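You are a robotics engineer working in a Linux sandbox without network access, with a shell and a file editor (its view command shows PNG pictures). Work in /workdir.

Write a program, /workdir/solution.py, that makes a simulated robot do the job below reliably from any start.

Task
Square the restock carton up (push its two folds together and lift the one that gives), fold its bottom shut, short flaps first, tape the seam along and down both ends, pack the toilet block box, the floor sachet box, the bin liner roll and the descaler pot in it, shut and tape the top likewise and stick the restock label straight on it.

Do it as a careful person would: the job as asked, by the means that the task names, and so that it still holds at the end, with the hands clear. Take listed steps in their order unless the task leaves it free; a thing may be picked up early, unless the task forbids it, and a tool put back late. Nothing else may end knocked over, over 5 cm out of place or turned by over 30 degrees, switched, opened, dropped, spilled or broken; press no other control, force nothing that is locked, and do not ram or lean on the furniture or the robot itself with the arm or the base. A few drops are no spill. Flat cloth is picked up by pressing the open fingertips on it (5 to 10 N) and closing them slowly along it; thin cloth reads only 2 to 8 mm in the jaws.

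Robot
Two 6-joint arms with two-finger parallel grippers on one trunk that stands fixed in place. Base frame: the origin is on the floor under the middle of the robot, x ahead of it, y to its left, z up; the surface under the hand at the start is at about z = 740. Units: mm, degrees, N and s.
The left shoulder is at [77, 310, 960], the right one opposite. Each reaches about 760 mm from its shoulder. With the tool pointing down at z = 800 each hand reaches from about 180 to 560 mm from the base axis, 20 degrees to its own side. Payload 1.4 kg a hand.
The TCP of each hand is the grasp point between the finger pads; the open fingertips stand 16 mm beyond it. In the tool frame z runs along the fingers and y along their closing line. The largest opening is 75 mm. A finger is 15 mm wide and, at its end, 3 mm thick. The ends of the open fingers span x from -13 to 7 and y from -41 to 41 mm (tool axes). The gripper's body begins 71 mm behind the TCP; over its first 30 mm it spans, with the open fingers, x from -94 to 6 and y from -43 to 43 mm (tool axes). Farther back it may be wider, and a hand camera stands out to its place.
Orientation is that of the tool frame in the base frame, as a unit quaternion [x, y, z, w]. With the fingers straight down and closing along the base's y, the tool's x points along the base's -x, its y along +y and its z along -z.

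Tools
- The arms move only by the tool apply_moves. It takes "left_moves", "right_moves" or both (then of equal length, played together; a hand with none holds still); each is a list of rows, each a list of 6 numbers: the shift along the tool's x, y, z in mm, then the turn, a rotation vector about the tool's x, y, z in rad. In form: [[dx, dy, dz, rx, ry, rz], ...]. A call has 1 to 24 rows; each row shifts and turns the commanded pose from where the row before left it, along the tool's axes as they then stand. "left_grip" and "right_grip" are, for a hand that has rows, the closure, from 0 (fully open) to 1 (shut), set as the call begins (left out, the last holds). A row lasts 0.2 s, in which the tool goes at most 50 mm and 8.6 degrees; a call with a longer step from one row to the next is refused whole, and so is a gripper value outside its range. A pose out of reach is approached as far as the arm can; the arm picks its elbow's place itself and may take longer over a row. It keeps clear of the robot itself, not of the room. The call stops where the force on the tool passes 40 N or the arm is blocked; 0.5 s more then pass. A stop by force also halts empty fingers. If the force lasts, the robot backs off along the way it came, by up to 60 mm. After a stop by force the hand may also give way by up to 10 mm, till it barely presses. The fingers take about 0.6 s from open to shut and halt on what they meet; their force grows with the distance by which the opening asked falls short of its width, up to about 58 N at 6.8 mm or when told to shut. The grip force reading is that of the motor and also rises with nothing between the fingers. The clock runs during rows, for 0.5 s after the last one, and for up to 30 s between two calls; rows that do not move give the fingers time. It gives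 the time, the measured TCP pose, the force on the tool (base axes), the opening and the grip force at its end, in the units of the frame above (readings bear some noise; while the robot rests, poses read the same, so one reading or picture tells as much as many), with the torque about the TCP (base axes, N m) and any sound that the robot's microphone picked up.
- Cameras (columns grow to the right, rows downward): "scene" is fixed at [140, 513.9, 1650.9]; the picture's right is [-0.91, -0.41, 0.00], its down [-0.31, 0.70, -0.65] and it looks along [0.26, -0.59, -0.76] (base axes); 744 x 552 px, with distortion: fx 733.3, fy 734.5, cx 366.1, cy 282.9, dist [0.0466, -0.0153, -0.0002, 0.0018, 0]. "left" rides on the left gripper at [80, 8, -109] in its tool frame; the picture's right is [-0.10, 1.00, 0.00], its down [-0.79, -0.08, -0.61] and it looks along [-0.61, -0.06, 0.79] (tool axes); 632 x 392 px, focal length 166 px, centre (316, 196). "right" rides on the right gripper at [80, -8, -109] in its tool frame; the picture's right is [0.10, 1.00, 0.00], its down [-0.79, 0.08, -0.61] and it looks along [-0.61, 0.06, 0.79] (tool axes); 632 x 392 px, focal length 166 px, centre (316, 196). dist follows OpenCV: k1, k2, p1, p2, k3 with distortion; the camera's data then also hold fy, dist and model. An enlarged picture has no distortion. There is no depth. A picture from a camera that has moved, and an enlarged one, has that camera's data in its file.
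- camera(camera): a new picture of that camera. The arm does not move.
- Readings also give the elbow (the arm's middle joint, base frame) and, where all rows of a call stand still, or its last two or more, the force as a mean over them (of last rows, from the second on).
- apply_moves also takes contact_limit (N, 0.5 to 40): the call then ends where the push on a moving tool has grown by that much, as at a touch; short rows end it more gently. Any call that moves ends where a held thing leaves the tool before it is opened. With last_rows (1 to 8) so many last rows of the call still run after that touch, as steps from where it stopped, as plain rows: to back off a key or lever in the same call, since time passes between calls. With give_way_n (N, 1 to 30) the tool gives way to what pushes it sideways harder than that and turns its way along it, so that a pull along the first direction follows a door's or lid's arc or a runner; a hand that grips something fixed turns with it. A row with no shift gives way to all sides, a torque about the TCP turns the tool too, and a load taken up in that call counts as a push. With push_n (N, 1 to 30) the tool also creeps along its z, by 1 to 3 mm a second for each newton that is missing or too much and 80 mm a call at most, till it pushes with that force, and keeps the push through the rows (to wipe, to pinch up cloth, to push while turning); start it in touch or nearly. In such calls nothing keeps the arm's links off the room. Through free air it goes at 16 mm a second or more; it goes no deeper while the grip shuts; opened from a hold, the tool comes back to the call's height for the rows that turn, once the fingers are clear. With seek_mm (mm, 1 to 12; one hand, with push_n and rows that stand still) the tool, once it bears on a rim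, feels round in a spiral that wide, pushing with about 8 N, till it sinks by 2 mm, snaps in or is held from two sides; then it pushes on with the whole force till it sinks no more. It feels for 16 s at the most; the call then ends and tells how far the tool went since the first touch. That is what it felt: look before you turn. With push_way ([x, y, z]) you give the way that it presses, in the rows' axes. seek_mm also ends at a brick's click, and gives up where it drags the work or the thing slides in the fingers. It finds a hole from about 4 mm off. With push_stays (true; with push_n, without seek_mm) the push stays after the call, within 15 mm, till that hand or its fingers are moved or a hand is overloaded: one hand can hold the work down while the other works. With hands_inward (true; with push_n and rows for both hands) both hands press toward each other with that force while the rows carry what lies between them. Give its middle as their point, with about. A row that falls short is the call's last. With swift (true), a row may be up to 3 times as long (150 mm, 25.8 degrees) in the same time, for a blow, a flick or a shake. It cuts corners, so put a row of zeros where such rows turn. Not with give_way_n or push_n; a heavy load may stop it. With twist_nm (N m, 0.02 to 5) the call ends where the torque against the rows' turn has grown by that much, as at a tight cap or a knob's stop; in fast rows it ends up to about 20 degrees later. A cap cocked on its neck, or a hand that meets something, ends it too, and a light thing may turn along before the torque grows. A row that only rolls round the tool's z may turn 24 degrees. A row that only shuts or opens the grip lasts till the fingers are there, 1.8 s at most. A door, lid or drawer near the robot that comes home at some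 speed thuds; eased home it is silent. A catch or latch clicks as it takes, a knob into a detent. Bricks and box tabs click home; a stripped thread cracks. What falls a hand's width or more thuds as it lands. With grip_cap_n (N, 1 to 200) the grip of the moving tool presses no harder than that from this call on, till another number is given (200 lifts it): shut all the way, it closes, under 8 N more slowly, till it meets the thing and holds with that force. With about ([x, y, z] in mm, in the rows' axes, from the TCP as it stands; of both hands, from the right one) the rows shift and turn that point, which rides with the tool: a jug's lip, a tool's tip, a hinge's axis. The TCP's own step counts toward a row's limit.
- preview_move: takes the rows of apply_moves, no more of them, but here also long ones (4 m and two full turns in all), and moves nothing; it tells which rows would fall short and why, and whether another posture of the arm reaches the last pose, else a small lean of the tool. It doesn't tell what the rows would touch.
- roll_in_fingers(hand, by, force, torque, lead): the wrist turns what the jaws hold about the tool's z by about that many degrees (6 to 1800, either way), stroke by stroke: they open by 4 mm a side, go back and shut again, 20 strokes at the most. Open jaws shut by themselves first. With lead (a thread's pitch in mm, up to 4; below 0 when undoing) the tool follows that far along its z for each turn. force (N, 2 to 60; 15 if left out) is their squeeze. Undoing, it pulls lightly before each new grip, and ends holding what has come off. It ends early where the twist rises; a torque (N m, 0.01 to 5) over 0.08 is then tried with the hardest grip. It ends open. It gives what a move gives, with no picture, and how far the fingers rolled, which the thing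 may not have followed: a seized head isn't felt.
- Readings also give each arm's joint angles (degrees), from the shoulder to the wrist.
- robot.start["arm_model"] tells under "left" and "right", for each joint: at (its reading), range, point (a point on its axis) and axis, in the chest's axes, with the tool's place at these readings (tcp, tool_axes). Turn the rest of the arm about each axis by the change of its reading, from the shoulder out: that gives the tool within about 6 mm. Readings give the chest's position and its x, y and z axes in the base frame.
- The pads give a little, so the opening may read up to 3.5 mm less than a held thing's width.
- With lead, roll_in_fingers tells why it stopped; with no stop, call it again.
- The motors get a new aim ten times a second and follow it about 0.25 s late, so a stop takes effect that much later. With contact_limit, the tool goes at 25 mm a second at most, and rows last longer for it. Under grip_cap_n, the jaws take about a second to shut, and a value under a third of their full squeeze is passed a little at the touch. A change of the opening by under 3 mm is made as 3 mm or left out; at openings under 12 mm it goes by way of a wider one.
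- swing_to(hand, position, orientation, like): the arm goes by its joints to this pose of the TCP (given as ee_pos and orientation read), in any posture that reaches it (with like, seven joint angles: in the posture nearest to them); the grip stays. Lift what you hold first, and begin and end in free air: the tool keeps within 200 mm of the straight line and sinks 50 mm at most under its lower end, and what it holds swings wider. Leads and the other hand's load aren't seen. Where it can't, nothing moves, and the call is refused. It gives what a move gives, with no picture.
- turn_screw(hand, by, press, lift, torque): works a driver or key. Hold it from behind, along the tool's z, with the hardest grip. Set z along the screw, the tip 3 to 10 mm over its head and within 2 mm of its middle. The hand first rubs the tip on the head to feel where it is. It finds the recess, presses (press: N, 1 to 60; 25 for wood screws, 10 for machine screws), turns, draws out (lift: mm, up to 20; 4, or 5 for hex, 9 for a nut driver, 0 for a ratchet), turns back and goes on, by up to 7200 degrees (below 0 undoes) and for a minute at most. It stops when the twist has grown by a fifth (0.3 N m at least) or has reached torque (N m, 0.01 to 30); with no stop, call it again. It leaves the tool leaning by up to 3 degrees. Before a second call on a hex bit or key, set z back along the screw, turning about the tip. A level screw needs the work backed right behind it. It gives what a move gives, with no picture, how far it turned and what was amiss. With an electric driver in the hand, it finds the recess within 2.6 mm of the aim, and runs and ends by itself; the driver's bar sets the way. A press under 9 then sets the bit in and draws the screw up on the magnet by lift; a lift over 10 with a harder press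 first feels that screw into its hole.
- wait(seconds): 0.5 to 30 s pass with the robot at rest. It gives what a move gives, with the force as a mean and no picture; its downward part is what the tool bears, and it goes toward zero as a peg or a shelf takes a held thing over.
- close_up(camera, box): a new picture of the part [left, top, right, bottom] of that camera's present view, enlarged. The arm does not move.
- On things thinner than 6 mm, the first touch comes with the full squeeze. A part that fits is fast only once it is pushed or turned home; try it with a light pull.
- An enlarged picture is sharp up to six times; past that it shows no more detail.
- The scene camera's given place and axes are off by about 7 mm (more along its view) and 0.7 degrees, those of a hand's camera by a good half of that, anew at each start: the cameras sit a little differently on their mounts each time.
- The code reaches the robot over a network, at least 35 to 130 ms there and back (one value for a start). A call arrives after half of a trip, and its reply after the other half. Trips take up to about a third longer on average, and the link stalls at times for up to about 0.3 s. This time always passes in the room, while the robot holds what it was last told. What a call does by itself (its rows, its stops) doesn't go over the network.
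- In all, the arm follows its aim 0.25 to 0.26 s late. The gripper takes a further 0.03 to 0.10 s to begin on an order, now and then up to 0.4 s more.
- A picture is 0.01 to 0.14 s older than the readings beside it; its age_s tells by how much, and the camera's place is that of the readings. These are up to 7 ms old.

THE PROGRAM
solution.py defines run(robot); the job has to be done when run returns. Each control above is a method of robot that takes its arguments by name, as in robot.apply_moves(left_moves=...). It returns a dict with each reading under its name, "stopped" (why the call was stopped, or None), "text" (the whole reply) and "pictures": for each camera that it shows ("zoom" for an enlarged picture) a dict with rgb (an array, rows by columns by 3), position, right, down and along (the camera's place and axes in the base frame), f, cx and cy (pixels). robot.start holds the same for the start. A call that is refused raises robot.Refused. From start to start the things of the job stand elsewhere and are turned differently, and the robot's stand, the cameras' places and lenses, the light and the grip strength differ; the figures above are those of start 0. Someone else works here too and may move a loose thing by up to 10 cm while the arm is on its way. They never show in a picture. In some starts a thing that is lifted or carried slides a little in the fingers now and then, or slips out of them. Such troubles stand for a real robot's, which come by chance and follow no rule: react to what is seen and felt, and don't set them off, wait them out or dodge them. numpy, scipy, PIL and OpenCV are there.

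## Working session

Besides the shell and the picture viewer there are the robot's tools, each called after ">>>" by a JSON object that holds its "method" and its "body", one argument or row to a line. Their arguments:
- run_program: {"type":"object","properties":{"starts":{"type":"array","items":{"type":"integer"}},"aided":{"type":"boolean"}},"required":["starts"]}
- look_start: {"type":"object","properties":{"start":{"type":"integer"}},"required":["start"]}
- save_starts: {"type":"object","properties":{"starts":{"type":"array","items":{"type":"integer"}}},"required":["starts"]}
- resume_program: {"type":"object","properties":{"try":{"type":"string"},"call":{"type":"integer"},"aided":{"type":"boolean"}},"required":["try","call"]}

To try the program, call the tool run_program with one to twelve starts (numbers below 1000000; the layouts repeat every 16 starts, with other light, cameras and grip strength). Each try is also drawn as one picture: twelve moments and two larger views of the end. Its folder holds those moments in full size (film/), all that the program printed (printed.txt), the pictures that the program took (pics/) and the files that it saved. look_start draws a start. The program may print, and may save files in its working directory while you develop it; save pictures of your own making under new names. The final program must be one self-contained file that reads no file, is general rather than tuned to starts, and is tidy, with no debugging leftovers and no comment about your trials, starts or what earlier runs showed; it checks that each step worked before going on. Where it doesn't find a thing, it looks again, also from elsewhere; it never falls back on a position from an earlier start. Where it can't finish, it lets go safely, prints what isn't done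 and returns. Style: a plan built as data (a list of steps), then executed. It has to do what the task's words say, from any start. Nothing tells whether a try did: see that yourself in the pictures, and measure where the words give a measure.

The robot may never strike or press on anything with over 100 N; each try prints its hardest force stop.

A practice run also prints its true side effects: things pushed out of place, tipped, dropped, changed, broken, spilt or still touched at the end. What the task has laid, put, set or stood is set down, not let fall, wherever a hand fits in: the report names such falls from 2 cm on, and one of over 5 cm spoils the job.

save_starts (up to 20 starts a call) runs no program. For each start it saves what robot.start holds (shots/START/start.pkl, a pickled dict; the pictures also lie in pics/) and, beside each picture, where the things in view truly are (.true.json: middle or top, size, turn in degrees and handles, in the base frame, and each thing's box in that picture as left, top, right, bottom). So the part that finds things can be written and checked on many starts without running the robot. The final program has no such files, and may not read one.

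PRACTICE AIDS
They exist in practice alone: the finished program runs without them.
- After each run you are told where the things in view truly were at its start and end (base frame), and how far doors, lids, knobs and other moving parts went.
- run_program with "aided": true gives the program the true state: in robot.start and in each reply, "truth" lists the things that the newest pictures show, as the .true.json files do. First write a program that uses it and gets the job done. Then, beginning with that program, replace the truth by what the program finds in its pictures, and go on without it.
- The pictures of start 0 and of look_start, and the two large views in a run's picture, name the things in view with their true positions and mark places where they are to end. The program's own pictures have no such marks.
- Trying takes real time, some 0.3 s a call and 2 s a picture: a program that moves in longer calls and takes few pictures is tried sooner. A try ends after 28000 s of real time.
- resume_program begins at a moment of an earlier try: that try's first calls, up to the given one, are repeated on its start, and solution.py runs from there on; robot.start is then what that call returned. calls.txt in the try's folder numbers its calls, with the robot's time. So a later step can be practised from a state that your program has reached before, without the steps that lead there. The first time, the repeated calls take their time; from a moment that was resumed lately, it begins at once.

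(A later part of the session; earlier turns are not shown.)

```bash
cd /workdir; sed -n 330,650p job.py
```

```text
        self.go(left, track[1], mm=15)
        self.pinch(left)
        self.go(left, track[1], push=-7 * UP)
        self.go(right, bar[1], push=-3 * UP, mm=8)
        self.watch('barred')
        self.go(left, track[2:4], push=-6 * UP, mm=6, deg=3)
        self.go(right, shifted(bar[1] @ pose(-20 * UP), 80 * UP), push=NONE, mm=12)
        self.go(left, track[4], push=-5 * UP, mm=6, deg=3)
        self.reform(upper=(88, 88, 55, 0))
        self.watch('bent')
        self.go(left, track[5], push=NONE, mm=8, deg=4)
        self.box, self.maybe = goal, [(box, self.form)]
        self.go(left, track[6:8], mm=10, deg=3)
        self.go(left, track[8], push=-5 * UP, mm=6, deg=3)
        self.watch('turned')
        self.look('carton', 40, 20, [right])

    def shut_near(self):
        """Press the near flap shut with the right hand, once the carton stands as taping needs it."""
        left, right = self.arms
        goal = self.facing(self.station, self.box[2, 3], TAPING)
        self.note('off goal', step(goal, self.box) * [1, 1, 1, 57, 57, 57])
        if np.linalg.norm(step(goal, self.box) * [1, 1, 0, 0, 0, 200]) > 45:
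            self.let_go()
            self.move_carton(goal)
        angles = np.r_[30, 45, 57, 70, 80, 90]
        points, normals = self.flap_point(2, angles, 64, -70)
        forces = -normals * np.array([0, 0, 3, 5, 6, 9])[:, None]
        shapes = [self.shape(upper=(90, 90, max(a, 55) + 8, self.form.upper[3])) + [left.body()] for a in angles]
        track = self.stroke(right, points, shapes, right.hand(0, 20), 'fold a long flap')
        self.reach(right, track[0], 0)
        self.go(right, track[1:3], push=forces[1:3], mm=8)
        if left.push.any():
            self.go(left, left.aim, push=NONE, width=30)
            self.go(left, left.aim @ pose(-60 * UP), mm=12)
        self.go(right, track[3:], push=forces[3:], mm=8)
        self.watch('near shut')
        self.bears(right, 'the near flap does')
        self.reform(upper=(90, 90, 90, self.form.upper[3]))
        self.look('carton', arms=[left])

    def bend_far(self):
        """Bend the far flap in with the left hand, far enough to stay leaning."""
        left, right = self.arms
        if self.form.upper[3]:
            return
        track = self.pinch_track(3, [0, 0, 25, 50, 70, 50, 36, 36], np.array([self.box] * 8), [[right.body()]] * 8)
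        self.reach(left, track[0], 50)
        self.go(left, track[1], mm=15)
        self.pinch(left)
        self.go(left, track[2:5], push=np.outer([-5, -5, -5], UP), mm=6, deg=3)
        self.reform(upper=(90, 90, 90, 36))
        self.watch('bent')
        self.go(left, track[5:7], push=NONE, mm=8, deg=4)
        self.go(left, left.aim, width=30)
        self.go(left, track[7], mm=12)

    def shut_far(self):
        """Shut the far flap with the open left hand, which then bears on both sides of the seam."""
        left, right, box = self.left, self.right, self.box
        angles = np.r_[10, 30, 45, 60, 75, 90]
        points, normals = self.flap_point(3, angles, 64, 85)
        tilt, flip = grid(np.arange(0, 61, 10), [0, 180])
        tracks = pose(points + 22 * box[:3, 1] - 2 * normals, leaning(heading(box[:3, 0]) + 180, tilt, flip)[:, None], TIP)
        track = self.best(left, tracks, [self.shape(upper=SHUT) + [right.body()]] * 6, left.hand(44, 25), 'hold the flaps')
        self.reach(left, track[0], 44)
        self.go(left, track[1:], push=-normals[1:] * np.array([0, 2.5, 5, 6.5, 10])[:, None], mm=8)
        self.move({left: left.aim, right: right.aim}, {left: -15 * UP, right: NONE})
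        self.go(right, shifted(right.aim, 40 * UP), mm=12)
        self.watch('held')
        self.bears(left, 'the long flaps do')
        self.reform(upper=SHUT)
        self.look('carton', arms=[right])

    def roll(self, frame, path, hold, cant=0):
        """Lead the gun's roller along rows of (x, z, lean, push along the seam, push down), while the left
        hand keeps the carton where it is. Returns how often the tape was heard to unroll."""
        left, right, seam = self.left, self.right, frame[:3, 0]
        x, z, lean, along, down = np.transpose(path)
        self.move({right: gun_pose(frame, x, z, lean, cant) @ TAPING_GRIP, left: [left.aim] * len(x)},
                  {right: np.outer(along, seam) - np.outer(down, UP), left: -np.outer(0.65 * along, seam) - hold * UP}, mm=7, deg=3)
        self.roller(path[-1])
        if np.linalg.norm(right.working - place(right.aim, right.point)) > 28:
            raise Failed('the roller is stuck')
        return self.heard.count('rip')

    def hold_aside(self):
        """Move the left hand from the seam to where it holds the carton out of the tape gun's way."""
        left, right, box = self.left, self.right, self.box
        ahead = [(10, 10, 95), (60, 10, 110), (112, 10, 128), (144, 0, 145), (134, -20, 155), (134, -62, 155), (140, -60, 115)]
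        bodies = [right.body(gun_pose(box, *row) @ TAPING_GRIP, berth=70) for row in ahead]
        x, k = grid([20, 60, 95], np.flatnonzero(STANCES[:, 2, 2] < -0.5))
        spots = pose(place(box, np.c_[x, 0 * x - 55, 0 * x + TOP + 2]), STANCES[k], TIP)
        hold = self.best(left, spots[:, None], [self.shape() + bodies], left.hand(0, 30), 'hold the carton', -x / 200)[0]
        self.go(left, left.aim, push=NONE)
        self.go(left, shifted(left.aim, 25 * UP + 10 * box[:3, 0]), mm=10)
        self.reach(left, shifted(hold, 25 * UP), 0)
        self.go(left, hold, mm=8)
        self.go(left, hold, push=-8 * UP)
        self.watch('half')

    def tape(self):
        """Roll one strip up the near end wall, along the seam and down the far end wall, and cut it there."""
        left, right, box = self.left, self.right, self.box
        self.fetch('tape gun', right, TAPING_GRIP)
        right.point = place(np.linalg.inv(TAPING_GRIP), NONE)
        self.reach(right, gun_pose(box, -165, -66, 80) @ TAPING_GRIP)
        self.roll(box, [(-135, -66, 80, 0, 0), (-133, -66, 80, 5, 0)], 15)
        frame = box @ pose([place(np.linalg.inv(box), right.working)[0] + 133, 0, 0])
        near = self.roll(frame, [(-133, -7, 80, 5, -0.8)], 15)
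        if not near:
            raise Failed('the tape does not take on the end wall')
        self.roll(frame, [(-135, -7, 80, 0, 0), (-141, 0, 82, 0, 0), (-139, 20, 85, 0, 0), (-128, 28, 88, 0, 0), (-111, 28, 90, 0, 0)], 15)
        along = self.roll(frame, [(-111, 14, 90, 0, 1), (-111, 11, 90, 0, 7)], 12)
        frame = frame @ pose([0, 0, place(np.linalg.inv(box), right.working)[2] - TOP - 11])
        along += self.roll(frame, [(-60, 11, 92, 0.5, 7)], 12) + self.roll(frame, [(10, 11, 95, 0.5, 7)], 12)
        self.hold_aside()
        along += self.roll(frame, [(112, 11, 128, 0.5, 7)], 8)
        self.roll(frame, [(112, 12, 130, 0, 0), (120, 24, 134, 0, 0), (140, 20, 140, 0, 0), (150, 2, 148, 0, 0), (148, -16, 155, 0, 0)], 12, 3)
        far = self.roll(frame, [(136, -16, 155, 0, 0), (134, -16, 155, -4.5, 0)], 15, 3)
        frame = frame @ pose([place(np.linalg.inv(frame), right.working)[0] - 134, 0, 0])
        far += self.roll(frame, [(134, -66, 155, -4.5, 0.5)], 15, 3)
        self.note('rips', near, along, far)
        for lean in (130, 122, 114):
            self.roll(frame, [(max(136, 122 + 12 * cos(lean) + 28.6 * sin(lean)), -64, lean, -4.5, 0)], 15)
            if 'snap' in self.heard:
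                break
        self.roll(frame, [(140, -62, lean, 0, 0), (160, -50, 125, 0, 0), (165, 35, 115, 0, 0)], 5)
        self.go(left, left.aim, push=NONE)
        self.go(left, shifted(left.aim, 40 * UP), mm=10)
        self.reform(taped=True)
        self.watch('taped')
        self.park(left)
        self.set_down()
        views = self.look('carton', 40, 15)
        self.watch('taped2', 400)
        seam = self.shows(views, place(self.box, dotted(rectangle(-115, 115, -8, 8, TOP), 10)[0]), 'orange')
        self.note('seam', seam)
        if seam < 0.6 or not far:
            raise Failed('the tape does not cover the seam and both ends')


class Job(Closing):
    """The whole job."""

    def labelling(self, box):
        """The best way to lay the label on the carton at this pose: its score, the arm and the grip."""
        tilt, skew, flip = grid([15, 22, 29, 36], np.arange(-45, 46, 15), [1, -1])
        grips = pose([0, -44, 0], spin(UP, skew) @ axes(np.c_[0 * tilt, cos(tilt), -sin(tilt)], flip[:, None] * [1, 0, 0]), TIP)
        picks, puts, ways = self.at['label'] @ grips, box @ LABEL_PLACE @ grips, []
        room = [[TRUNK, *self.room(), *self.shape(box)]] * 3
        for arm in self.arms:
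            scores = np.minimum(*[arm.rate(np.stack([T @ pose(-50 * UP), T, shifted(T, 70 * UP)], 1), room, arm.hand(width, bare))
                                  for T, width, bare in ((picks, 24, 30), (puts, 10, 50))])
            scores = np.where(scores > 0, scores.clip(None, 0.9) - np.abs(skew) / 100 - np.abs(tilt - 25) / 100, scores - 1)
            ways.append((scores.max(), arm, grips[scores.argmax()]))
        return max(ways, key=lambda way: way[0])

    def present(self):
        """Move the carton to where a hand can lay the label on it."""
        x, y, turn = grid([-40, 0, 40], [-80, -40, 0], [75, 90, 105])
        boxes = pose(np.c_[self.station + np.c_[x, y], 0 * x + UPRIGHT], spin(UP, turn))
        rim = place(boxes, dotted(rectangle(-122, 122, -87, 87, 0), 60)[0])
        boxes = boxes[(clearance(rim, 0, self.room()[1:]) > 20) & (self.inside(rim).min(1) > 0)]
        merits = [self.labelling(box)[0] - np.linalg.norm(step(self.box, box) * [1, 1, 1, 0, 0, 100]) / 600 for box in boxes]
        if merits and max(merits) > self.labelling(self.box)[0] + 0.1:
            self.move_carton(boxes[np.argmax(merits)])

    def peel_label(self):
        """Pinch the label by its free end and lift it off its feeder."""
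        if self.label:
            return
        score, arm, grip = self.labelling(self.box)
        self.note('label', arm.name, 'score', score, grip[:3, 2])
        if score < -1:
            raise Failed('no hand can bring the label to the carton')
        self.park(self.other(arm))
        self.reach(arm, self.at['label'] @ grip @ pose(-50 * UP), 26)
        self.confirm('label', [arm])
        pick = self.at['label'] @ grip
        self.go(arm, pick, mm=10)
        self.settle(arm, place(pick, TIP))
        self.go(arm, arm.aim, width=0)
        self.watch('pinched', 300, pick[:3, 3], arm.name)
        self.go(arm, shifted(pick, 95 * UP), mm=6)
        self.watch('peeled', 300, arm.tip, arm.name)
        points = place(self.at['label'], filled(LABEL))
        left_behind = self.shows(self.glance(points, arms=[arm]), points, 'white')
        self.note('left behind', left_behind)
        if left_behind > 0.7:
            raise Failed('the label is still on its feeder')
        x, y = grid([-30, 0, 30], [0, 30])
        arm.held = np.c_[place(np.linalg.inv(grip), np.c_[x, y - 10, -25 - y]), np.full(6, 22)]
        self.label = arm, grip

    def dabbing(self, arm, points, others):
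        """The best track in which a fingertip comes down on these points of the label, and its score."""
        points = place(self.box @ LABEL_PLACE, np.c_[points, np.zeros(len(points))])
        stances = STANCES[STANCES[:, 2, 2] < -0.5]
        tracks = pose(points, stances[:, None], TIP)
        scores = arm.rate(tracks, [[TRUNK, *self.room(), *self.shape(), *others]] * len(points), arm.hand(0, 30))
        scores = np.where(scores > 0, scores.clip(None, 1) - stances[:, 2, 2], scores)
        self.note('dab', arm.name, 'score', scores.max(), stances[scores.argmax(), :, 2])
        return tracks[scores.argmax()], scores.max()

    def press(self, arm, T):
        self.go(arm, [shifted(T, 22 * UP), shifted(T, 6 * UP)], mm=16)
        self.go(arm, [T, T], push=np.outer([2, 7], -UP))

    def lift(self, arm):
        self.go(arm, [arm.aim, shifted(arm.aim, 22 * UP)], push=np.zeros((2, 3)), mm=11)

    def lay_label(self):
        """Bring the label's hanging end down on the carton first, lay the rest after it, and hold it
        down with the other hand while the fingers come off its glue."""
        if not self.label:
            return
        arm, grip = self.label
        helper, droop = self.other(arm), np.array([60, 44, 33, 22, 11, 0])
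        way = self.box @ LABEL_PLACE @ pose(np.c_[0 * droop, 97 - 97 * cos(droop.clip(0, 44)), 105 * sin(droop)]) @ grip
        self.reach(arm, way[0])
        self.watch('over', 400)
        arm.held = NOTHING
        self.go(arm, way[1:], mm=6)
        self.go(arm, arm.aim, push=-3 * UP)
        self.watch('laid', 400)
        track, score = self.dabbing(helper, [(0, 30)], [arm.body(width=12, berth=60)])
        if score > 0:
            self.reach(helper, shifted(track[0], 22 * UP), 0)
            self.press(helper, track[0])
        self.go(arm, arm.aim, push=NONE, width=12)
        self.label = None
        self.watch('opened', 400)
        self.go(arm, [way[-1] @ pose(-25 * UP), way[-1] @ pose(-60 * UP)], mm=6)
        self.watch('let go', 400)
        self.lift(helper)

    def smooth_label(self):
        """Press the label down all over, and see that it lies on the carton's top."""
        self.clear()
        self.look('carton')
        points = [(0, 0), (24, -38), (-24, -38), (-24, 0), (-24, 38), (24, 38), (24, 0)]
        arm, (track, score) = max(((arm, self.dabbing(arm, points, [])) for arm in self.arms), key=lambda way: way[1][1])
        if score <= 0:
            raise Failed('no hand can reach the label')
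        self.reach(arm, shifted(track[0], 22 * UP), 0)
        for T in track:
            self.press(arm, T)
            self.lift(arm)
        self.watch('dabbed', 400)
        T, shares = MODELS['stuck label'].fit(self.look('carton'), self.box @ LABEL_PLACE, 30, 20)
        off = step(self.box @ LABEL_PLACE, T)
        self.note('stuck', off[:2], np.degrees(off[5]), shares * 100)
        if shares[0] < 0.6:
            raise Failed('the label is not on the carton')
        if abs(np.degrees(off[5])) > 8:
            print(f'The label is stuck {abs(np.degrees(off[5])):.0f} degrees askew.')


class Step(NamedTuple):
    what: str
    action: Callable
    args: tuple = ()
    back: int = 0       # how many earlier steps a failure undoes


def closing(end):
    return [Step(f'fold the short {end} flaps in', Job.fold_short),
            Step(f'bend the near {end} flap over them', Job.bend_near, back=1),
            Step(f'shut the near {end} flap', Job.shut_near),
            Step(f'bend the far {end} flap', Job.bend_far, back=1),
            Step(f'shut the far {end} flap', Job.shut_far, back=2),
            Step(f'tape the {end}', Job.tape, back=3)]


PLAN = [Step('find the things', Job.take_stock),
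        Step('make room for the carton', Job.make_room),
        Step('square the carton up', Job.square_up, back=1),
        Step('stand it bottom up', Job.stand_up, (ON_FLAPS, FOLDING)),
        Step('lay the tape gun ready', Job.ready_gun),
        *closing('bottom'),
        Step('lay the carton on its side', Job.turn_over),
        Step('stand it on its bottom', Job.stand_up, (UPRIGHT, PACKING)),
        *[Step(f'pack the {name}', Job.pack, (name,)) for name in GOODS],
        *closing('top'),
        Step('put the tape gun back', Job.return_gun),
        Step('turn the carton for the label', Job.present),
        Step('peel the label off', Job.peel_label),
        Step('lay the label on the carton', Job.lay_label),
        Step('press the label down', Job.smooth_label),
        Step('draw the hands clear', Job.clear)]
TRIES = 5


def execute(job, k=0):
    failures = [0] * len(PLAN)
    while k < len(PLAN):
        what, action, args, back = PLAN[k]
        job.attempt = failures[k]
        job.begin(k, what)
        try:
            action(job, *args)
            k += 1
        except (Failed, job.robot.Refused) as trouble:
            print(f'Could not {what}: {trouble}.')
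            job.trouble(trouble)
            failures[k] += 1
            job.recover()
            if failures[k] == TRIES:
                print('Not done: ' + '; '.join(later.what for later in PLAN[k:]) + '.')
                return
            k -= back
    print('The job is done.')


def run(robot):
    execute(Job(robot))
```

```bash
cd /workdir; cat carton.py
```

```text
from sight import *
from typing import Callable, NamedTuple
# ---------------------------------------------------------------- the carton
LONG, WIDE, FLAP, BOARD, TOP = 240.0, 170.0, 85.0, 4.0, 53.0
INSIDE = -44.0
UPRIGHT, ON_FLAPS = TABLE + TOP, TABLE + 136      # heights of its middle
STATION = np.array([445, -130])     # where both arms work best on it
FOLDING, PACKING, TAPING = 75, 77, 112      # its seam's turns from the line to the right shoulder
LABEL_PLACE = pose([0, 20, TOP + 3], spin(UP, 180))
STRAIGHT, SHUT = (0, 0, 0, 0), (90, 90, 90, 90)
TABLE_TOP = np.array([325.0, 600.0])
RIM = (46.5, 46.5, 51.0, 51.0)      # creases of the flaps, from the middle of the walls


class Form(NamedTuple):
    """How the opened carton is folded. Flap angles (0 straight, 90 shut) go in the order +x, -x, +y, -y."""
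    upper: tuple = STRAIGHT
    lower: tuple = STRAIGHT
    corner: float = 90
    taped: bool = False


def carton(T, form):
    """The opened carton as blocks. T lies in its middle, x along the seam, z toward the upper flaps."""
    blocks = []
    for k, out in enumerate(level(np.array([form.corner - 90, form.corner + 90, 90, -90]))):
        middle = (-1) ** k * (level(0) * LONG if k < 2 else level(form.corner) * WIDE) / 2
        length = WIDE if k < 2 else LONG
        blocks.append(block(T @ pose(middle, axes(UP, out)), (BOARD, length + BOARD, 2 * RIM[k])))
        for way, angle in ((UP, form.upper[k]), (-UP, form.lower[k])):
            along = cos(angle) * way - sin(angle) * out
            frame = pose(middle + way * RIM[k], axes(along, cos(angle) * out + sin(angle) * way))
            blocks.append(block(T @ frame, (BOARD, length - 6, FLAP), UP * FLAP / 2))
    return blocks


def flap_frame(k, angle):
    """Frame on the crease of an upper flap, in the carton's axes: z up the flap, x out of its outer face."""
    out = level([0, 180, 90, -90][k])
    return pose(out * (LONG, WIDE)[k // 2] / 2 + UP * RIM[k], axes(UP, out)) @ pose(NONE, spin([0, -1, 0], angle))


def carton_model(T, form):
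    """The look of the opened carton, lying or standing on the table as T says."""
    blocks, lines, paint = carton(np.eye(4), form), [], []
    bends = np.transpose([STRAIGHT, form.upper, form.lower]).ravel()
    for k, (centre, R, (x, y, z)) in enumerate(blocks):
        inner, outer = (centre + rectangle(-y, y, -z, z, side * x)[:, [2, 0, 1]] @ R.T for side in (-1, 1))
        lines += [outer if bends[k] > 20 else outer[1:], inner[1:]] if k % 3 else [outer[1:3], outer[3:], inner[1:3]]
        paint.append(('card', filled(outer)[::2]))
    x, y = grid(*[np.arange(-210, 211, 35)] * 2)
    ground = place(np.linalg.inv(T), np.c_[T[0, 3] + x, T[1, 3] + y, 0 * x + TABLE])
    paint.append(('table', ground[clearance(ground[:, None], 0, blocks) < 110][::2]))
    if form.taped:
        paint = [(colour, points[(np.abs(points[:, 1]) > 30) | (points[:, 2] < -20)]) for colour, points in paint]
        lines, paint = lines + [TAPE], paint + [('orange', filled(TAPE))]
    return Model(lines, paint, blocks)


TAPE = rectangle(-122, 122, -24, 24, TOP + 0.5)
FLOOR = block(pose([500, 0, TABLE - 500]), (3000, 3000, 1000))
GUN = np.array([(0, 0, c, 12) for c in (-17, 0, 17)] + [(-12, 22, c, 7) for c in (-20, 20)]
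               + [(a, b, c, 14) for a, b in ((-25, 8), (-50, 14)) for c in (-15, 15)]
               + [(-105 + 25 * cos(t), 59 + 25 * sin(t), 0, 33) for t in range(0, 360, 60)]
               + [(a, 33.5, 0, 18) for a in (-175, -200, -225, -255, -280)], float)
HANDLE = np.array([-235, 33.5, 0])
GUN_MIDDLE = np.array([-130, 45, 0])


def gun_grip(along, lean, flip):
    """The tool on the handle, in the gun's frame (x to the roller, y to the roll's side); flip 1 has the camera ahead."""
    return pose([along, HANDLE[1], 0], axes([sin(lean), 0, -cos(lean)], [flip, 0, 0]))


TAPING_GRIP = gun_grip(-195, 12, 1)


def gun_pose(box, x, z, gam, cant=0):
    x, z, gam = np.asarray(x, float), np.asarray(z) + TOP, np.asarray(gam, float)
    R = spin(UP, cant) @ spin([0, 1, 0], gam) @ np.array([[1, 0, 0], [0, 0, 1.], [0, -1, 0]])
    return box @ pose(np.stack([x, 0 * gam, z], -1), R)


class Good(NamedTuple):
    size: tuple
    colour: str
    slot: tuple         # its place in the carton
    turns: tuple        # the ways in which it may lie there


GOODS = {'toilet block box': Good((100, 52, 40), 'blue', (53, -47), (0, 180)),
         'floor sachet box': Good((85, 48, 36), 'green', (-57, -47), (-10, 0, 10, 170, 180, 190)),
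         'bin liner roll': Good((120, 44, 36), 'yellow', (43, 16), (0, 180)),
         'descaler pot': Good((52, 52, 41), 'red', (-62, 22), tuple(range(0, 360, 20)))}


class Load(NamedTuple):
    balls: np.ndarray   # spheres that fill it
    width: float        # between the jaws
    squeeze: float
    weight: float
    middle: np.ndarray


def balls(length, width, height):
    x, y = grid(np.linspace(-1, 1, 4) * (length - height) / 2, np.array([-1, 1]) * (width - height) / 2)
    return np.c_[x, y, 0 * x, 0 * x + height / 2]


LOADS = {'tape gun': Load(GUN, 22, 200, 4.2, GUN_MIDDLE),
         **{name: Load(balls(*good.size), good.size[1], 25, 1.0, NONE) for name, good in GOODS.items()}}


def packet(good):
    """A printed box with a coloured stripe along one side of its top."""
    (x, y, z), colour = np.array(good.size) / 2, good.colour
    sides = np.array([[(a, b, z), (a, b, -z)] for a in (-x, x) for b in (-y, y)])
    return Model([rectangle(-x, x, -y, y, z), rectangle(-x, x, y - 15, y, z), rectangle(-x, x, -y, y, -z), *sides],
                 [(colour, filled(rectangle(-x, x, y - 15, y, z))), ('white', filled(rectangle(-x, x, -y, y - 15, z)))],
                 [block(np.eye(4), good.size)])


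def slanted(outline):
    return outline @ spin([1, 0, 0], 54).T


FOLD_A, FOLD_B, FOLD_C = 120.0, -120.0, -290.0      # along the flat carton: left fold, hinge under it, right fold
LABEL, FEEDER = rectangle(-45.5, 45.5, -57, 57, 0), rectangle(-59, 59, -33, 85, -1)
LEAFLET = slanted(rectangle(-210, 210, -164, 164, 0))
MODELS = {
    'toilet block box': packet(GOODS['toilet block box']),
    'floor sachet box': packet(GOODS['floor sachet box']),
    'bin liner roll': Model([rectangle(-59, 59, -22, 22, 0), *[np.array([(x, -14, 13), (x, 0, 18), (x, 14, 13)]) for x in (-30, 30)]],
                            [('yellow', filled(rectangle(-30, 30, -18, 18, 10))),
                             *[('dark', filled(rectangle(x, x + 28, -18, 18, 10))[::2]) for x in (-60, 32)]]),
    'descaler pot': Model([circle(0, 0, 26, 20.5)], [('red', filled(circle(0, 0, 26, 20.5))), ('red', filled(circle(0, 0, 26, 17)))]),
    'label': Model([LABEL, FEEDER[1:]], [('white', filled(LABEL)), ('dark', dotted(FEEDER[1:] * 0.92, 16)[0])]),
    'tape gun': Model([circle(-105, 59, 54, 24), circle(-105, 59, 37, 26), rectangle(-295, -175, 22.5, 44.5, 16), circle(0, 0, 12, 27)],
                      [('red', filled(circle(-105, 59, 37, 26))), ('orange', circle(-105, 59, 46, 24)),
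                       ('red', filled(rectangle(-295, -175, 22.5, 44.5, 16))), ('dark', circle(0, 0, 6, 27)[::3])]),
    'flat carton': Model([rectangle(FOLD_C, -53, -136, 136, 10), rectangle(-47, FOLD_A, -131.5, 131.5, 8)],
                         [('card', filled(rectangle(FOLD_C, FOLD_A, -134, 134, 8))),
                          ('table', dotted(rectangle(FOLD_C - 18, FOLD_A + 18, -152, 152, 0), 70)[0])]),
    'stuck label': Model([LABEL], [('white', filled(LABEL))]),
    'short flap': Model([rectangle(-82, 82, 10, FLAP, x)[1:, [2, 0, 1]] for x in (-2, 2)], [('card', [40 * UP])]),
    'table': Model([rectangle(-325, 325, -600, 600, 0)], [('table', dotted(rectangle(-300, 300, -570, 570, 0), 90)[0])]),
    'leaflet': Model([LEAFLET], [('white', dotted(LEAFLET * 0.95, 50)[0]), ('table', dotted(LEAFLET[:2] - [0, 25, 0], 50)[0])])}

SOLIDS = {  # size, centre and slant of the blocks that fill each thing
    **{name: [(good.size, NONE, 0)] for name, good in GOODS.items()},
    'label': [((120, 118, 75), (0, 26, -38.5), 0), ((91, 26, 1), (0, -45, -1), 0)],
    'tape gun': [((104, 104, 50), (-105, 59, -4), 0), ((125, 24, 44), (-235, 33.5, -7), 0), ((64, 40, 54), (-20, 8, -2), 0)],
    'flat carton': [((410, 270, 9), (-85, 0, 2), 0)],
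    'leaflet': [((424, 332, 60), (0, 0, -31), 54)],
    'table': [((100, 3000, 2000), (385, 0, 0), 0)]}
SEARCH = {  # where a thing is sought at first: middle, heading, and how far off each may be
    'table': ((580, -260, TABLE), -15, (160, 200), 40),
    'leaflet': ((680, -300, TABLE + 132.6), -100, (240, 280), 50),
    'label': ((660, 50, LABEL_HEIGHT), -100, (180, 260), 80),
    'tape gun': ((500, -600, TABLE + 29), 0, (330, 220), 70),
    'flat carton': ((440, -150, TABLE + 2), 85, (180, 220), 70),
    **{name: ((460, 130, TABLE + good.size[2] / 2), 0, (280, 300), 180) for name, good in GOODS.items()}}
```

```bash
cd /workdir; cat sight.py
```

```text
from core import *
from functools import cached_property
# ---------------------------------------------------------------- pictures and self-calibration

ARM_DOUBT = np.r_[[3.0] * 6, [4] * 3, 3, 2.5, 5, [0.006] * 3]   # joint zeros, fingertips, camera mount
VIEW_DOUBT = np.r_[[0.4] * 3, [0.0025] * 3]                     # play in the joints
PICTURE = np.array([632.0, 392.0])
LABEL_HEIGHT = TABLE + 75
MIDWAY = np.array([0.0, 15, 116, 49, 90, 0])                    # a posture in the middle of an arm's space
SURVEY = np.array([(-5, 15, 75, 70, 122, -100), (-25, -5, 82, 74, 115, -100), (-23, -5, 70, 70, 55, -30),
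                   (-6, -30, 93, 56, 67, -61), (-15, -40, 138, 42, 43, -77), (-7, -44, 158, -10, 74, -60),
                   (52, -21, 159, 20, 131, -96), (28, 8, 128, 16, 110, -106), (24, 24, 91, 58, 97, -99),
                   (21, 20, 49, 72, 87, 43), (17, -12, 107, 15, 74, 94), (6, 1, 152, 7, 26, 106)], float)


class View:
    """A picture from a hand's camera. It follows the arm's calibration."""

    def __init__(self, picture, arm, arms):
        self.arm, self.read, self.rgb, self.f = arm, arm.read, picture['rgb'], picture['f']
        self.middle = np.array([picture['cx'], picture['cy']]) - 0.5
        given = pose(np.array(picture['position']), axes(picture['along'], picture['right']))
        self.mount = np.linalg.inv(arm.tool(arm.read, true=False)) @ given
        self.open = self.past(arms)

    @property
    def T(self):
        return self.arm.tool(self.read + self.arm.offset) @ self.arm.lens @ self.mount

    def past(self, arms):
        """Mask of the pixels that no part of the robot covers."""
        height, width = self.rgb.shape[:2]
        rays = unit(self.rays(np.dstack(np.meshgrid(np.arange(2, width, 4), np.arange(2, height, 4)))))
        covered = np.zeros(rays.shape[:2], bool)
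        for arm in arms:
            centres, radii = arm.spheres(arm.q, arm.hand())
            centres, radii = place(np.linalg.inv(self.T), centres), radii + (4 if arm is self.arm else 20)
            far = np.linalg.norm(centres, axis=1)
            ahead = far > radii + 25
            covered |= (rays @ centres[ahead].T > np.sqrt(far[ahead] ** 2 - radii[ahead] ** 2)).any(-1)
        covered = ndimage.binary_dilation(covered, iterations=2)
        return cv2.resize(np.uint8(~covered), (width, height), interpolation=cv2.INTER_NEAREST)

    def rays(self, pixels):
        return np.concatenate([(pixels - self.middle) / self.f, np.ones_like(pixels[..., :1])], -1)

    def pixels(self, points, frame=np.eye(4)):
        """Where points, given in one frame or in each of many, show in the picture."""
        lens = np.array([[self.f, 0, self.middle[0]], [0, self.f, self.middle[1]], [0, 0, 1]])
        P = np.float32(lens @ np.linalg.inv(self.T)[:3] @ frame)
        rays = np.float32(points) @ np.swapaxes(P[..., :3], -1, -2) + P[..., None, :, 3]
        return (rays[..., :2] / rays[..., 2:].clip(1e-3)).clip(-999, 9999)

    @cached_property
    def colours(self):
        """For each pixel, the number of the likeliest colour."""
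        tint = tints(cv2.GaussianBlur(self.rgb, (3, 3), 0.7)) - np.float32(self.arm.tint)
        odd = [(((tint - c[:3]) / c[3:]) ** 2).sum(-1) for c in np.float32(list(COLOURS.values()))]
        return np.uint8(np.argmin(odd + [np.full_like(odd[0], 14)], axis=0))

    @cached_property
    def edges(self):
        """For each pixel, the cosine and sine of twice the angle across an edge, scaled by how marked that is."""
        logs = cv2.GaussianBlur(np.log(self.rgb + np.float32(12)), (0, 0), 0.6)
        x, y = (cv2.Sobel(logs, -1, *way, scale=0.125) for way in ((1, 0), (0, 1)))
        strength = (x * x + y * y).sum(-1, keepdims=True)
        around = cv2.GaussianBlur(strength, (0, 0), 1.5)[..., None]
        return np.dstack([(x * x - y * y).sum(-1), (2 * x * y).sum(-1)]) / (0.4 * strength + around + 0.0015)

    def grain(self, blur):
        return cv2.GaussianBlur(self.edges, (0, 0), blur + 0.3) * np.hypot(1, blur / 1.2)

    def drape(self, surface, *layers):
        """Layers of this picture as they lie on a grid of points."""
        where = self.pixels(surface)
        return [cv2.remap(layer, where, None, cv2.INTER_LINEAR) for layer in layers]


def surfaces():
    """Grids of points near which print can be expected: just over the table, and on a slope behind it."""
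    x, y = np.mgrid[860:200:-1.2, 480:-560:-1.2]
    yield np.dstack([x, y, 0 * x + TABLE + 35])
    rise, turn = np.mgrid[380:0:-1.2, 40:-110:-0.1]
    yield level(turn) * (690 + 0.48 * rise[..., None]) + UP * (TABLE + 0.88 * rise[..., None])


def features(view, surface):
    """Pixels, rough places and descriptors of the marks that a view shows when draped over a surface."""
    grey, known = view.drape(surface, cv2.cvtColor(view.rgb, cv2.COLOR_RGB2GRAY), view.open)
    keys, looks = cv2.SIFT_create(1200, contrastThreshold=0.02).detectAndCompute(grey, cv2.erode(known, np.ones((9, 9))))
    if len(keys) < 8:
        return np.zeros((0, 2)), np.zeros((0, 3)), np.zeros((0, 128))
    cells = np.array([key.pt[::-1] for key in keys]).T
    places = np.stack([ndimage.map_coordinates(surface[..., k], cells, order=1) for k in range(3)], -1)
    return view.pixels(places), places, np.sqrt(looks / looks.sum(1, keepdims=True))


def matches(one, other):
    """Pairs of features that look alike and agree, plane by plane, with a homography."""
    if not len(one[0]) or not len(other[0]):
        return
    alike = one[2] @ other[2].T * (spatial.distance.cdist(one[1], other[1]) < 160)
    second, first = -np.sort(-alike, axis=1)[:, 1::-1].T
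    b = alike.argmax(1)
    a = np.flatnonzero((1 - first < 0.52 * (1 - second)) & (alike.argmax(0)[b] == np.arange(len(b))))
    while len(a) >= 7:
        agree = cv2.findHomography(one[0][a], other[0][b[a]], cv2.RANSAC, 2.0)[1].ravel() > 0
        if agree.sum() < 7:
            break
        yield from zip(a[agree], b[a[agree]])
        a = a[~agree]


def sightings(views):
    """For each sighting of a mark that three views or more show: view, mark and pixel; and the marks' rough places."""
    found, pairs = [], []
    for surface in surfaces():
        batch = [features(view, surface) for view in views]
        firsts = sum(len(f[0]) for f in found) + np.cumsum([0] + [len(f[0]) for f in batch])
        pairs += [(firsts[i] + a, firsts[k] + b) for i in range(len(views)) for k in range(i)
                  for a, b in matches(batch[i], batch[k])]
        found += batch
    if len(pairs) < 300:
        raise Failed('too few marks are in view to calibrate the arms')
    pixels, places = (np.concatenate([f[k] for f in found]) for k in (0, 1))
    seen_in = np.concatenate([np.full(len(f[0]), k % len(views)) for k, f in enumerate(found)])
    links = sparse.coo_matrix((np.ones(len(pairs)), np.transpose(pairs)), (len(pixels),) * 2)
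    marks = sparse.csgraph.connected_components(links, directed=False)[1]
    kept = np.bincount(marks)[marks] >= 3
    _, first, marks = np.unique(marks[kept], return_index=True, return_inverse=True)
    return seen_in[kept], marks, pixels[kept], places[kept][first]


def calibrate(arms, views):
    """Find each arm's joint zeros, shoulder place and camera mount, so that all views agree on where the
    marks in them lie (bundle adjustment). Returns the median miss in pixels."""
    seen_in, marks, pixels, places = sightings(views)
    owner = np.array([arms.index(view.arm) for view in views])
    reads, mounts, middles, focals = (np.array([getattr(view, name) for view in views])
                                      for name in ('read', 'mount', 'middle', 'f'))

    def base(arm, errors):
        return errors[..., 6:9] + (arm.tool(MIDWAY, False) - arm.tool(MIDWAY + errors[..., :6], False))[..., :3, 3]

    def cameras(own):
        errors = own[:, :15] * ARM_DOUBT
        tools = np.array([shifted(arm.tool(reads + errors[:, :6], False), base(arm, errors)) for arm in arms])
        T = tools[owner, np.arange(len(views))] @ motion(errors[:, 9:]) @ mounts @ motion(own[:, 15:] * VIEW_DOUBT)
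        return np.linalg.inv(T)[seen_in]

    def misses(T, moved):
        local = (T[:, :3, :3] @ (places + 500 * moved)[marks, :, None])[..., 0] + T[:, :3, 3]
        return middles[seen_in] + focals[seen_in, None] * local[:, :2] / local[:, 2:].clip(30) - pixels

    of_view = np.c_[15 * owner[:, None] + np.arange(15), 30 + np.arange(6 * len(views)).reshape(-1, 6)]
    of_mark = 30 + 6 * len(views) + np.arange(places.size).reshape(-1, 3)
    columns = np.repeat(np.c_[of_view[seen_in], of_mark[marks]], 2, axis=0)
    x = np.zeros(of_mark.max() + 1)
    for scale in np.r_[np.geomspace(40, 0.7, 10), [0.7] * 6]:
        own, moved = x[of_view], x[of_mark]
        T = cameras(own)
        miss = misses(T, moved)
        nudged = [misses(cameras(own + e), moved) for e in 1e-4 * np.eye(21)] + [misses(T, moved + e) for e in 1e-4 * np.eye(3)]
        weight = 1 / np.sqrt(scale ** 2 + (miss ** 2).sum(1, keepdims=True))
        slopes = np.stack([(n - miss) * weight / 1e-4 for n in nudged], -1)
        J = sparse.csr_matrix((slopes.ravel(), columns.ravel(), np.arange(len(columns) + 1) * 24), (len(columns), len(x)))
        order = np.arange(len(x))[::-1]
        normal = (J.T @ J + sparse.identity(len(x))).tocsc()[order][:, order]
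        x -= sparse.linalg.spsolve(normal, (J.T @ (miss * weight).ravel() + x * (np.arange(len(x)) < of_mark.min()))[order], permc_spec='NATURAL')[order]
    heights = (places + 500 * x[of_mark])[:, 2]
    trials = LABEL_HEIGHT + np.arange(-22, 22, 0.25)
    label = trials[np.exp(-(heights[:, None] - trials) ** 2 / 3).sum(0).argmax()]
    for arm, errors in zip(arms, x[:30].reshape(2, 15) * ARM_DOUBT):
        arm.offset, arm.base, arm.lens = errors[:6], base(arm, errors) + UP * (LABEL_HEIGHT - label), motion(errors[9:])
    return np.median(np.linalg.norm(miss, axis=1))


# ---------------------------------------------------------------- finding things

COLOURS = {  # log of red/green, blue/green and brightness, less the table's; then their spreads
    'table': (0, 0, 0, 0.02, 0.05, 0.3), 'card': (0.06, -0.01, -0.3, 0.03, 0.06, 0.45),
    'white': (-0.15, 0.29, 0.3, 0.07, 0.12, 0.3), 'dark': (-0.13, 0.26, -0.9, 0.1, 0.15, 0.35),
    'blue': (-0.45, 0.9, -0.3, 0.25, 0.3, 0.5), 'green': (-0.7, -0.1, -0.3, 0.25, 0.2, 0.5),
    'yellow': (0.06, -1.2, -0.3, 0.07, 0.4, 0.4), 'red': (0.87, 0.15, -0.5, 0.2, 0.15, 0.4),
    'orange': (0.26, -0.42, -0.35, 0.07, 0.15, 0.4)}


def tints(rgb):
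    return np.log(rgb + np.float32(6)) @ np.float32([[1, 0, 1 / 3], [-1, -1, 1 / 3], [0, 1, 1 / 3]])


def table_tint(views):
    """The table's colour as one camera renders it."""
    x, y = np.mgrid[300:660:8.0, -500:300:8.0]
    layers = [view.drape(np.dstack([x, y, 0 * x + TABLE]), view.rgb, view.open) for view in views]
    seen = tints(np.concatenate([rgb[known > 0] for rgb, known in layers]))
    seen = seen[(np.abs(seen - np.median(seen, 0)) < (0.1, 0.08, 0.5)).all(1)]
    return np.median(seen[seen[:, 0] - seen[:, 2] / 8 < np.percentile(seen[:, 0] - seen[:, 2] / 8, 60)], 0)


def rectangle(x0, x1, y0, y1, z):
    return np.array([(x0, y0, z), (x1, y0, z), (x1, y1, z), (x0, y1, z), (x0, y0, z)], float)


def circle(x, y, radius, z):
    return np.array([x, y, z]) + radius * level(np.arange(0, 361, 20))


def filled(outline):
    """Points spread over the inside of a closed outline."""
    rim = dotted(outline, np.linalg.norm(np.diff(outline, axis=0), axis=1).sum() / 14)[0]
    middle = outline[1:].mean(0)
    return middle + np.r_[0.88 * (rim - middle), 0.5 * (rim[::2] - middle)]


def dotted(line, apart):
    """Points along a line of straight pieces, and its direction at each."""
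    counts = np.maximum(np.linalg.norm(np.diff(line, axis=0), axis=1) / apart, 1).round().astype(int)
    points = [np.linspace(a, b, 2 * n + 1)[1::2] for a, b, n in zip(line, line[1:], counts)]
    return np.concatenate(points), np.repeat(unit(np.diff(line, axis=0)), counts, axis=0)


def hidden(eye, points, blocks):
    """Which points lie behind a block, seen from the eye."""
    behind = np.zeros(len(points), bool)
    for centre, R, half in blocks:
        start, way = (eye - centre) @ R, (points - eye) @ R + 1e-9
        walls = np.array([(side * (half - 0.6) - start) / way for side in (-1, 1)])
        enter, leave = walls.min(0).max(1), walls.max(0).min(1)
        behind |= (enter < leave) & (enter < 1) & (leave > 0)
    return behind


class Model:
    """What a thing looks like, in its own frame: lines that show as edges, coloured points, and blocks that hide."""

    def __init__(self, lines, paint, blocks=()):
        self.radius = np.linalg.norm(np.concatenate(lines)[:, :2], axis=1).max()
        self.edges, self.ways = map(np.concatenate, zip(*[dotted(line, self.radius / 9) for line in lines]))
        self.spots = np.concatenate([points for _, points in paint])
        self.colours = np.concatenate([[list(COLOURS).index(colour)] * len(points) for colour, points in paint])
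        self.blocks = blocks

    def agreement(self, poses, views, blur, others, most):
        """For each pose, the shares of the colours and of the edges that the views bear out."""
        middle, sums = poses[len(poses) // 2], np.zeros((2, 2, len(poses)))
        random = np.random.default_rng(0)
        for view in views:
            eye = view.T[:3, 3]
            far = np.linalg.norm(eye - middle[:3, 3])
            for kind, points in enumerate((self.spots, self.edges)):
                covered = hidden(place(np.linalg.inv(middle), eye), points, self.blocks) | hidden(eye, place(middle, points), others)
                picks = random.permutation(np.flatnonzero(~covered))[:most]
                if not len(picks):
                    continue
                where = view.pixels(points[picks], poses)
                known = cv2.remap(view.open, where, None, cv2.INTER_NEAREST)
                if kind:
                    x, y = np.moveaxis(view.pixels(points[picks] + self.ways[picks], poses) - where, -1, 0)
                    grain = cv2.remap(view.grain(blur * view.f / far), where, None, cv2.INTER_LINEAR)
                    match = ((y * y - x * x) * grain[..., 0] - 2 * x * y * grain[..., 1]) / (x * x + y * y + 1e-3)
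                else:
                    match = cv2.remap(view.colours, where, None, cv2.INTER_NEAREST) == self.colours[picks]
                weight = min(view.f / far, 1.5) * unit(eye - middle[:3, 3])[2]
                sums[kind] += weight * np.array([(match * known).sum(1), 0.8 * known.sum(1) + 0.2 * len(picks) / len(views)]) / len(picks)
        return 0.8 * sums[:, 0] / sums[:, 1].clip(1e-6)

    def fit(self, views, guess, reach, swing, others=()):
        """The pose within `reach` mm and `swing` degrees of the guess that best fits the views, and its shares."""
        def around(T, mm, steps, turns):
            x, y, turn = grid(*[np.arange(-n, n + 1) * mm for n in (*steps, turns)])
            return pose(T[:3, 3] + np.c_[x, y, 0 * x], spin(UP, np.degrees(turn / self.radius)) @ T[:3, :3])

        def scores(poses, mm, most):
            parts = [poses[k::len(poses) // 20000 + 1] for k in range(len(poses) // 20000 + 1)]
            shares = [self.agreement(part, views, 0.55 * mm, others, most) for part in parts]
            return np.concatenate(parts), np.concatenate(shares, axis=1)

        first = np.clip(self.radius / 5, 8, 16)
        steps = np.ceil(np.broadcast_to(reach, 2) / first)
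        poses, shares = scores(around(guess, first, steps, np.ceil(np.radians(swing) * self.radius / first)), first, 24 if steps.prod() > 100 else 80)
        total, found = shares.sum(0), []
        for _ in range(7):
            T = poses[total.argmax()]
            total[np.abs(place(poses, self.edges[::9]) - place(T, self.edges[::9])).max((1, 2)) < 1.6 * first] = -1
            for mm in np.geomspace(first / 2, 0.4, 5):
                near, shares = scores(around(T, mm, (2, 2), 2 if swing else 0), mm, 300)
                T, best = near[shares.sum(0).argmax()], shares[:, shares.sum(0).argmax()]
            found.append((T, best))
        return max(found, key=lambda pair: pair[1].sum())


class Sight(Rig):
    """The robot with its hand cameras."""

    def snap(self, arm, box=(0, 0, *PICTURE)):
        reply = self.take(self.robot.close_up(camera=arm.name, box=[int(side) for side in box]))
        return View(reply['pictures']['zoom'], arm, self.arms)

    def survey(self):
        """Picture the table from many postures, high over it, and calibrate the arms by these views."""
        views = []
        for q in SURVEY:
            tracks = {arm: arm.tool(np.linspace(arm.joints(arm.aim)[0], q, 13)[1:]) for arm in self.arms}
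            self.move(tracks, width=dict.fromkeys(self.arms, 0), mm=45, deg=8)
            self.take(self.robot.wait(seconds=0.5))
            views += [self.snap(arm) for arm in self.arms]
        if calibrate(self.arms, views) > 0.8:
            raise Failed('the pictures do not agree on where the arms are')
        for arm in self.arms:
            own = [view for view in views if view.arm is arm]
            arm.aim, arm.tint = arm.tool(arm.joints(arm.sent, true=False)[0] + arm.offset - arm.lead), table_tint(own)
            arm.eye, arm.focal = arm.lens @ own[0].mount, own[0].f
        return views

    def glance(self, points, margin=25, arms=None):
        """Enlarged views of some points, from each hand camera that has most of them in sight as it stands."""
        views = []
        for arm in arms or self.arms:
            local = place(np.linalg.inv(arm.now @ arm.eye), points)
            pixels = PICTURE / 2 + arm.focal * local[:, :2] / local[:, 2:].clip(1)
            inside = (np.abs(pixels / PICTURE - 0.5) < 0.5).all(1)
            far = np.median(local[:, 2])
            if inside.mean() > 0.45 and far < 650:
                low, high = pixels[inside].min(0), pixels[inside].max(0)
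                size = PICTURE * np.clip(((high - low + 2 * margin * arm.focal / far) / PICTURE).max(), 0.2, 1)
                corner = np.clip((low + high - size) / 2, 0, PICTURE - size)
                views.append(self.snap(arm, np.r_[corner, corner + size]))
        return views

    def lookout(self, arm, point, far, obstacles, avoid=()):
        """A pose from which the arm's camera has a steep and clear view of a point, unlike those to avoid."""
        aside, k = grid([-0.4, 0, 0.4], np.arange(len(STANCES)))
        rays = (STANCES[k] @ unit(np.c_[0 * aside - 0.15, aside, 0 * aside + 1])[..., None])[..., 0]
        steep = (rays[:, 2] < -0.6) & (rays[:, 2] > -0.95)
        for ray in avoid:
            steep &= rays @ ray < 0.9
        poses = pose(point - far * rays[steep], STANCES[k[steep]], arm.eye[:3, 3])
        other = self.other(arm).body(berth=55)
        scores = arm.rate(poses[:, None], [[TRUNK, other, *obstacles]], arm.hand()).clip(None, 1.2)
        sight = point - np.linspace(0.25, 0.9, 5)[:, None] * far * rays[steep][:, None]
        scores = np.where(scores > 0.4, scores + clearance(sight, 0, [other]).clip(None, 60) / 60, -9)
        scores -= np.linalg.norm((arm.joints(poses)[0] - arm.q) * SWEEP, axis=1) / 500
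        return poses[scores.argmax()], rays[steep][scores.argmax()], scores.max()
```

```bash
cd /workdir; cat last.sh all.sh gall.sh ed.py; grep -n "shove\|move the flat" runs/060_start1/log.txt | head; cat g6.py | head -60
```

```text
#!/bin/bash
# last.sh START [fromline] : log of the newest run of that start
d=$(ls -d /workdir/runs/*_start$1 | tail -1); echo $d; tail -n +${2:-1} $d/log.txt | grep -v "^  see [1-9] " | sed 's/\[ */[/g; s/\. /  /g; s/\.\]/]/g; s/  */ /g' | cut -c1-${W:-230}; tail -5 $d/printed.txt
#!/bin/bash
# all.sh START first last : per-call readings of the newest run
d=$(ls -d /workdir/runs/*_start$1 | tail -1); awk -v a=$2 -v b=$3 '$1>=a && $1<=b' $d/all.txt | sed 's/\[ */[/g; s/\. /  /g; s/\.\]/]/g; s/  */ /g; s/-0\b/0/g'
#!/bin/bash
export OMP_NUM_THREADS=1; (python3 g6.py ${1:-99} 0 1 2 3 4 5 6 7 > v/g1.txt 2>&1 & python3 g6.py ${1:-99} 8 9 10 11 12 13 14 15 > v/g2.txt 2>&1; wait); cat v/g1.txt v/g2.txt | sed -E 's/\[(8|18|20)\] bend:l0\.[0-9]+ //g; s/carr:/c/g; s/pack:/p/g; s/\[27\].* ([0-9]+s)/\1/'; date
def edit(f,*pairs):
    s=open(f).read()
    for a,b in pairs:
        assert s.count(a)==1,(s.count(a),a)
        s=s.replace(a,b)
    open(f,'w').write(s)
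24:   move the flat carton left score 1.6 z [ 0.  -0.4 -0.9] [ 0.  -0.4 -0.9]
25:   move the flat carton right score 1.92 z [ 0.2  0.  -1. ] [ 0.2  0.  -1. ]
26:shoved #50 t88 | l [500.  19. 782.] err [-1. -0.  0.] F[ 1. -0. -1.] w0 | r [ 539. -141.  777.] err [-1. -5. -5.] F[ 6.  1. -3.] w0
43:   move the flat carton left score 1.6 z [ 0.  -0.4 -0.9] [ 0.  -0.4 -0.9]
44:   move the flat carton right score 1.85 z [ 0.2  0.  -1. ] [ 0.2  0.  -1. ]
45:shoved #86 t153 | l [471.  26. 780.] err [-4. -0. -2.] F[-1. -0. -2.] w0 | r [ 541. -123.  779.] err [ 1. -4. -3.] F[ 8.  3. -2.] w0
76:   move the flat carton left score 1.6 z [ 0.  -0.4 -0.9] [ 0.  -0.4 -0.9]
77:   move the flat carton right score 1.63 z [ 0.2  0.  -1. ] [ 0.2  0.  -1. ]
78:shoved #154 t270 | l [470.  62. 750.] err [-15.  40. -32.] F[ 6. -3. -4.] w0 | r [ 539. -118.  790.] err [-10.   6.   8.] F[ 2.  0. -2.] w0
89:   move the flat carton left score 1.6 z [ 0.  -0.4 -0.9] [ 0.  -0.4 -0.9]
from ghost import *
import time
LOUD=('make','square','lay the tape','pack','turn the','peel','lay the label','press','lay the carton','put')
def short(L,only=None):
    g=Ghost(L); o=[]; t0=time.time()
    for k,(name,f,args,_) in enumerate(PLAN):
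        if not k: continue
        g.scores=[]; e=''
        try: f(g,*args)
        except Failed as x: e=' FAILED '+str(x)+str([f.lineno for f in traceback.extract_tb(x.__traceback__)])
        loud=name.startswith(LOUD)
        s=[x for x in g.scores if x[0]!='LOW' and (loud or x[2]<.4)]; lo=[x[2] for x in g.scores if x[0]=='LOW']
        if s or e or lo: o.append(f'[{k}] '+' '.join(f'{x[0][:4]}:{x[1]}{x[2]}' for x in s)+(f' LOW{min(lo)}' if lo else '')+e)
        if e or k==only: break
    print(L,g.station,*o,f'{time.time()-t0:.0f}s',flush=True)
if __name__=='__main__':
    for L in map(int,sys.argv[2:]): short(L,int(sys.argv[1]))
```

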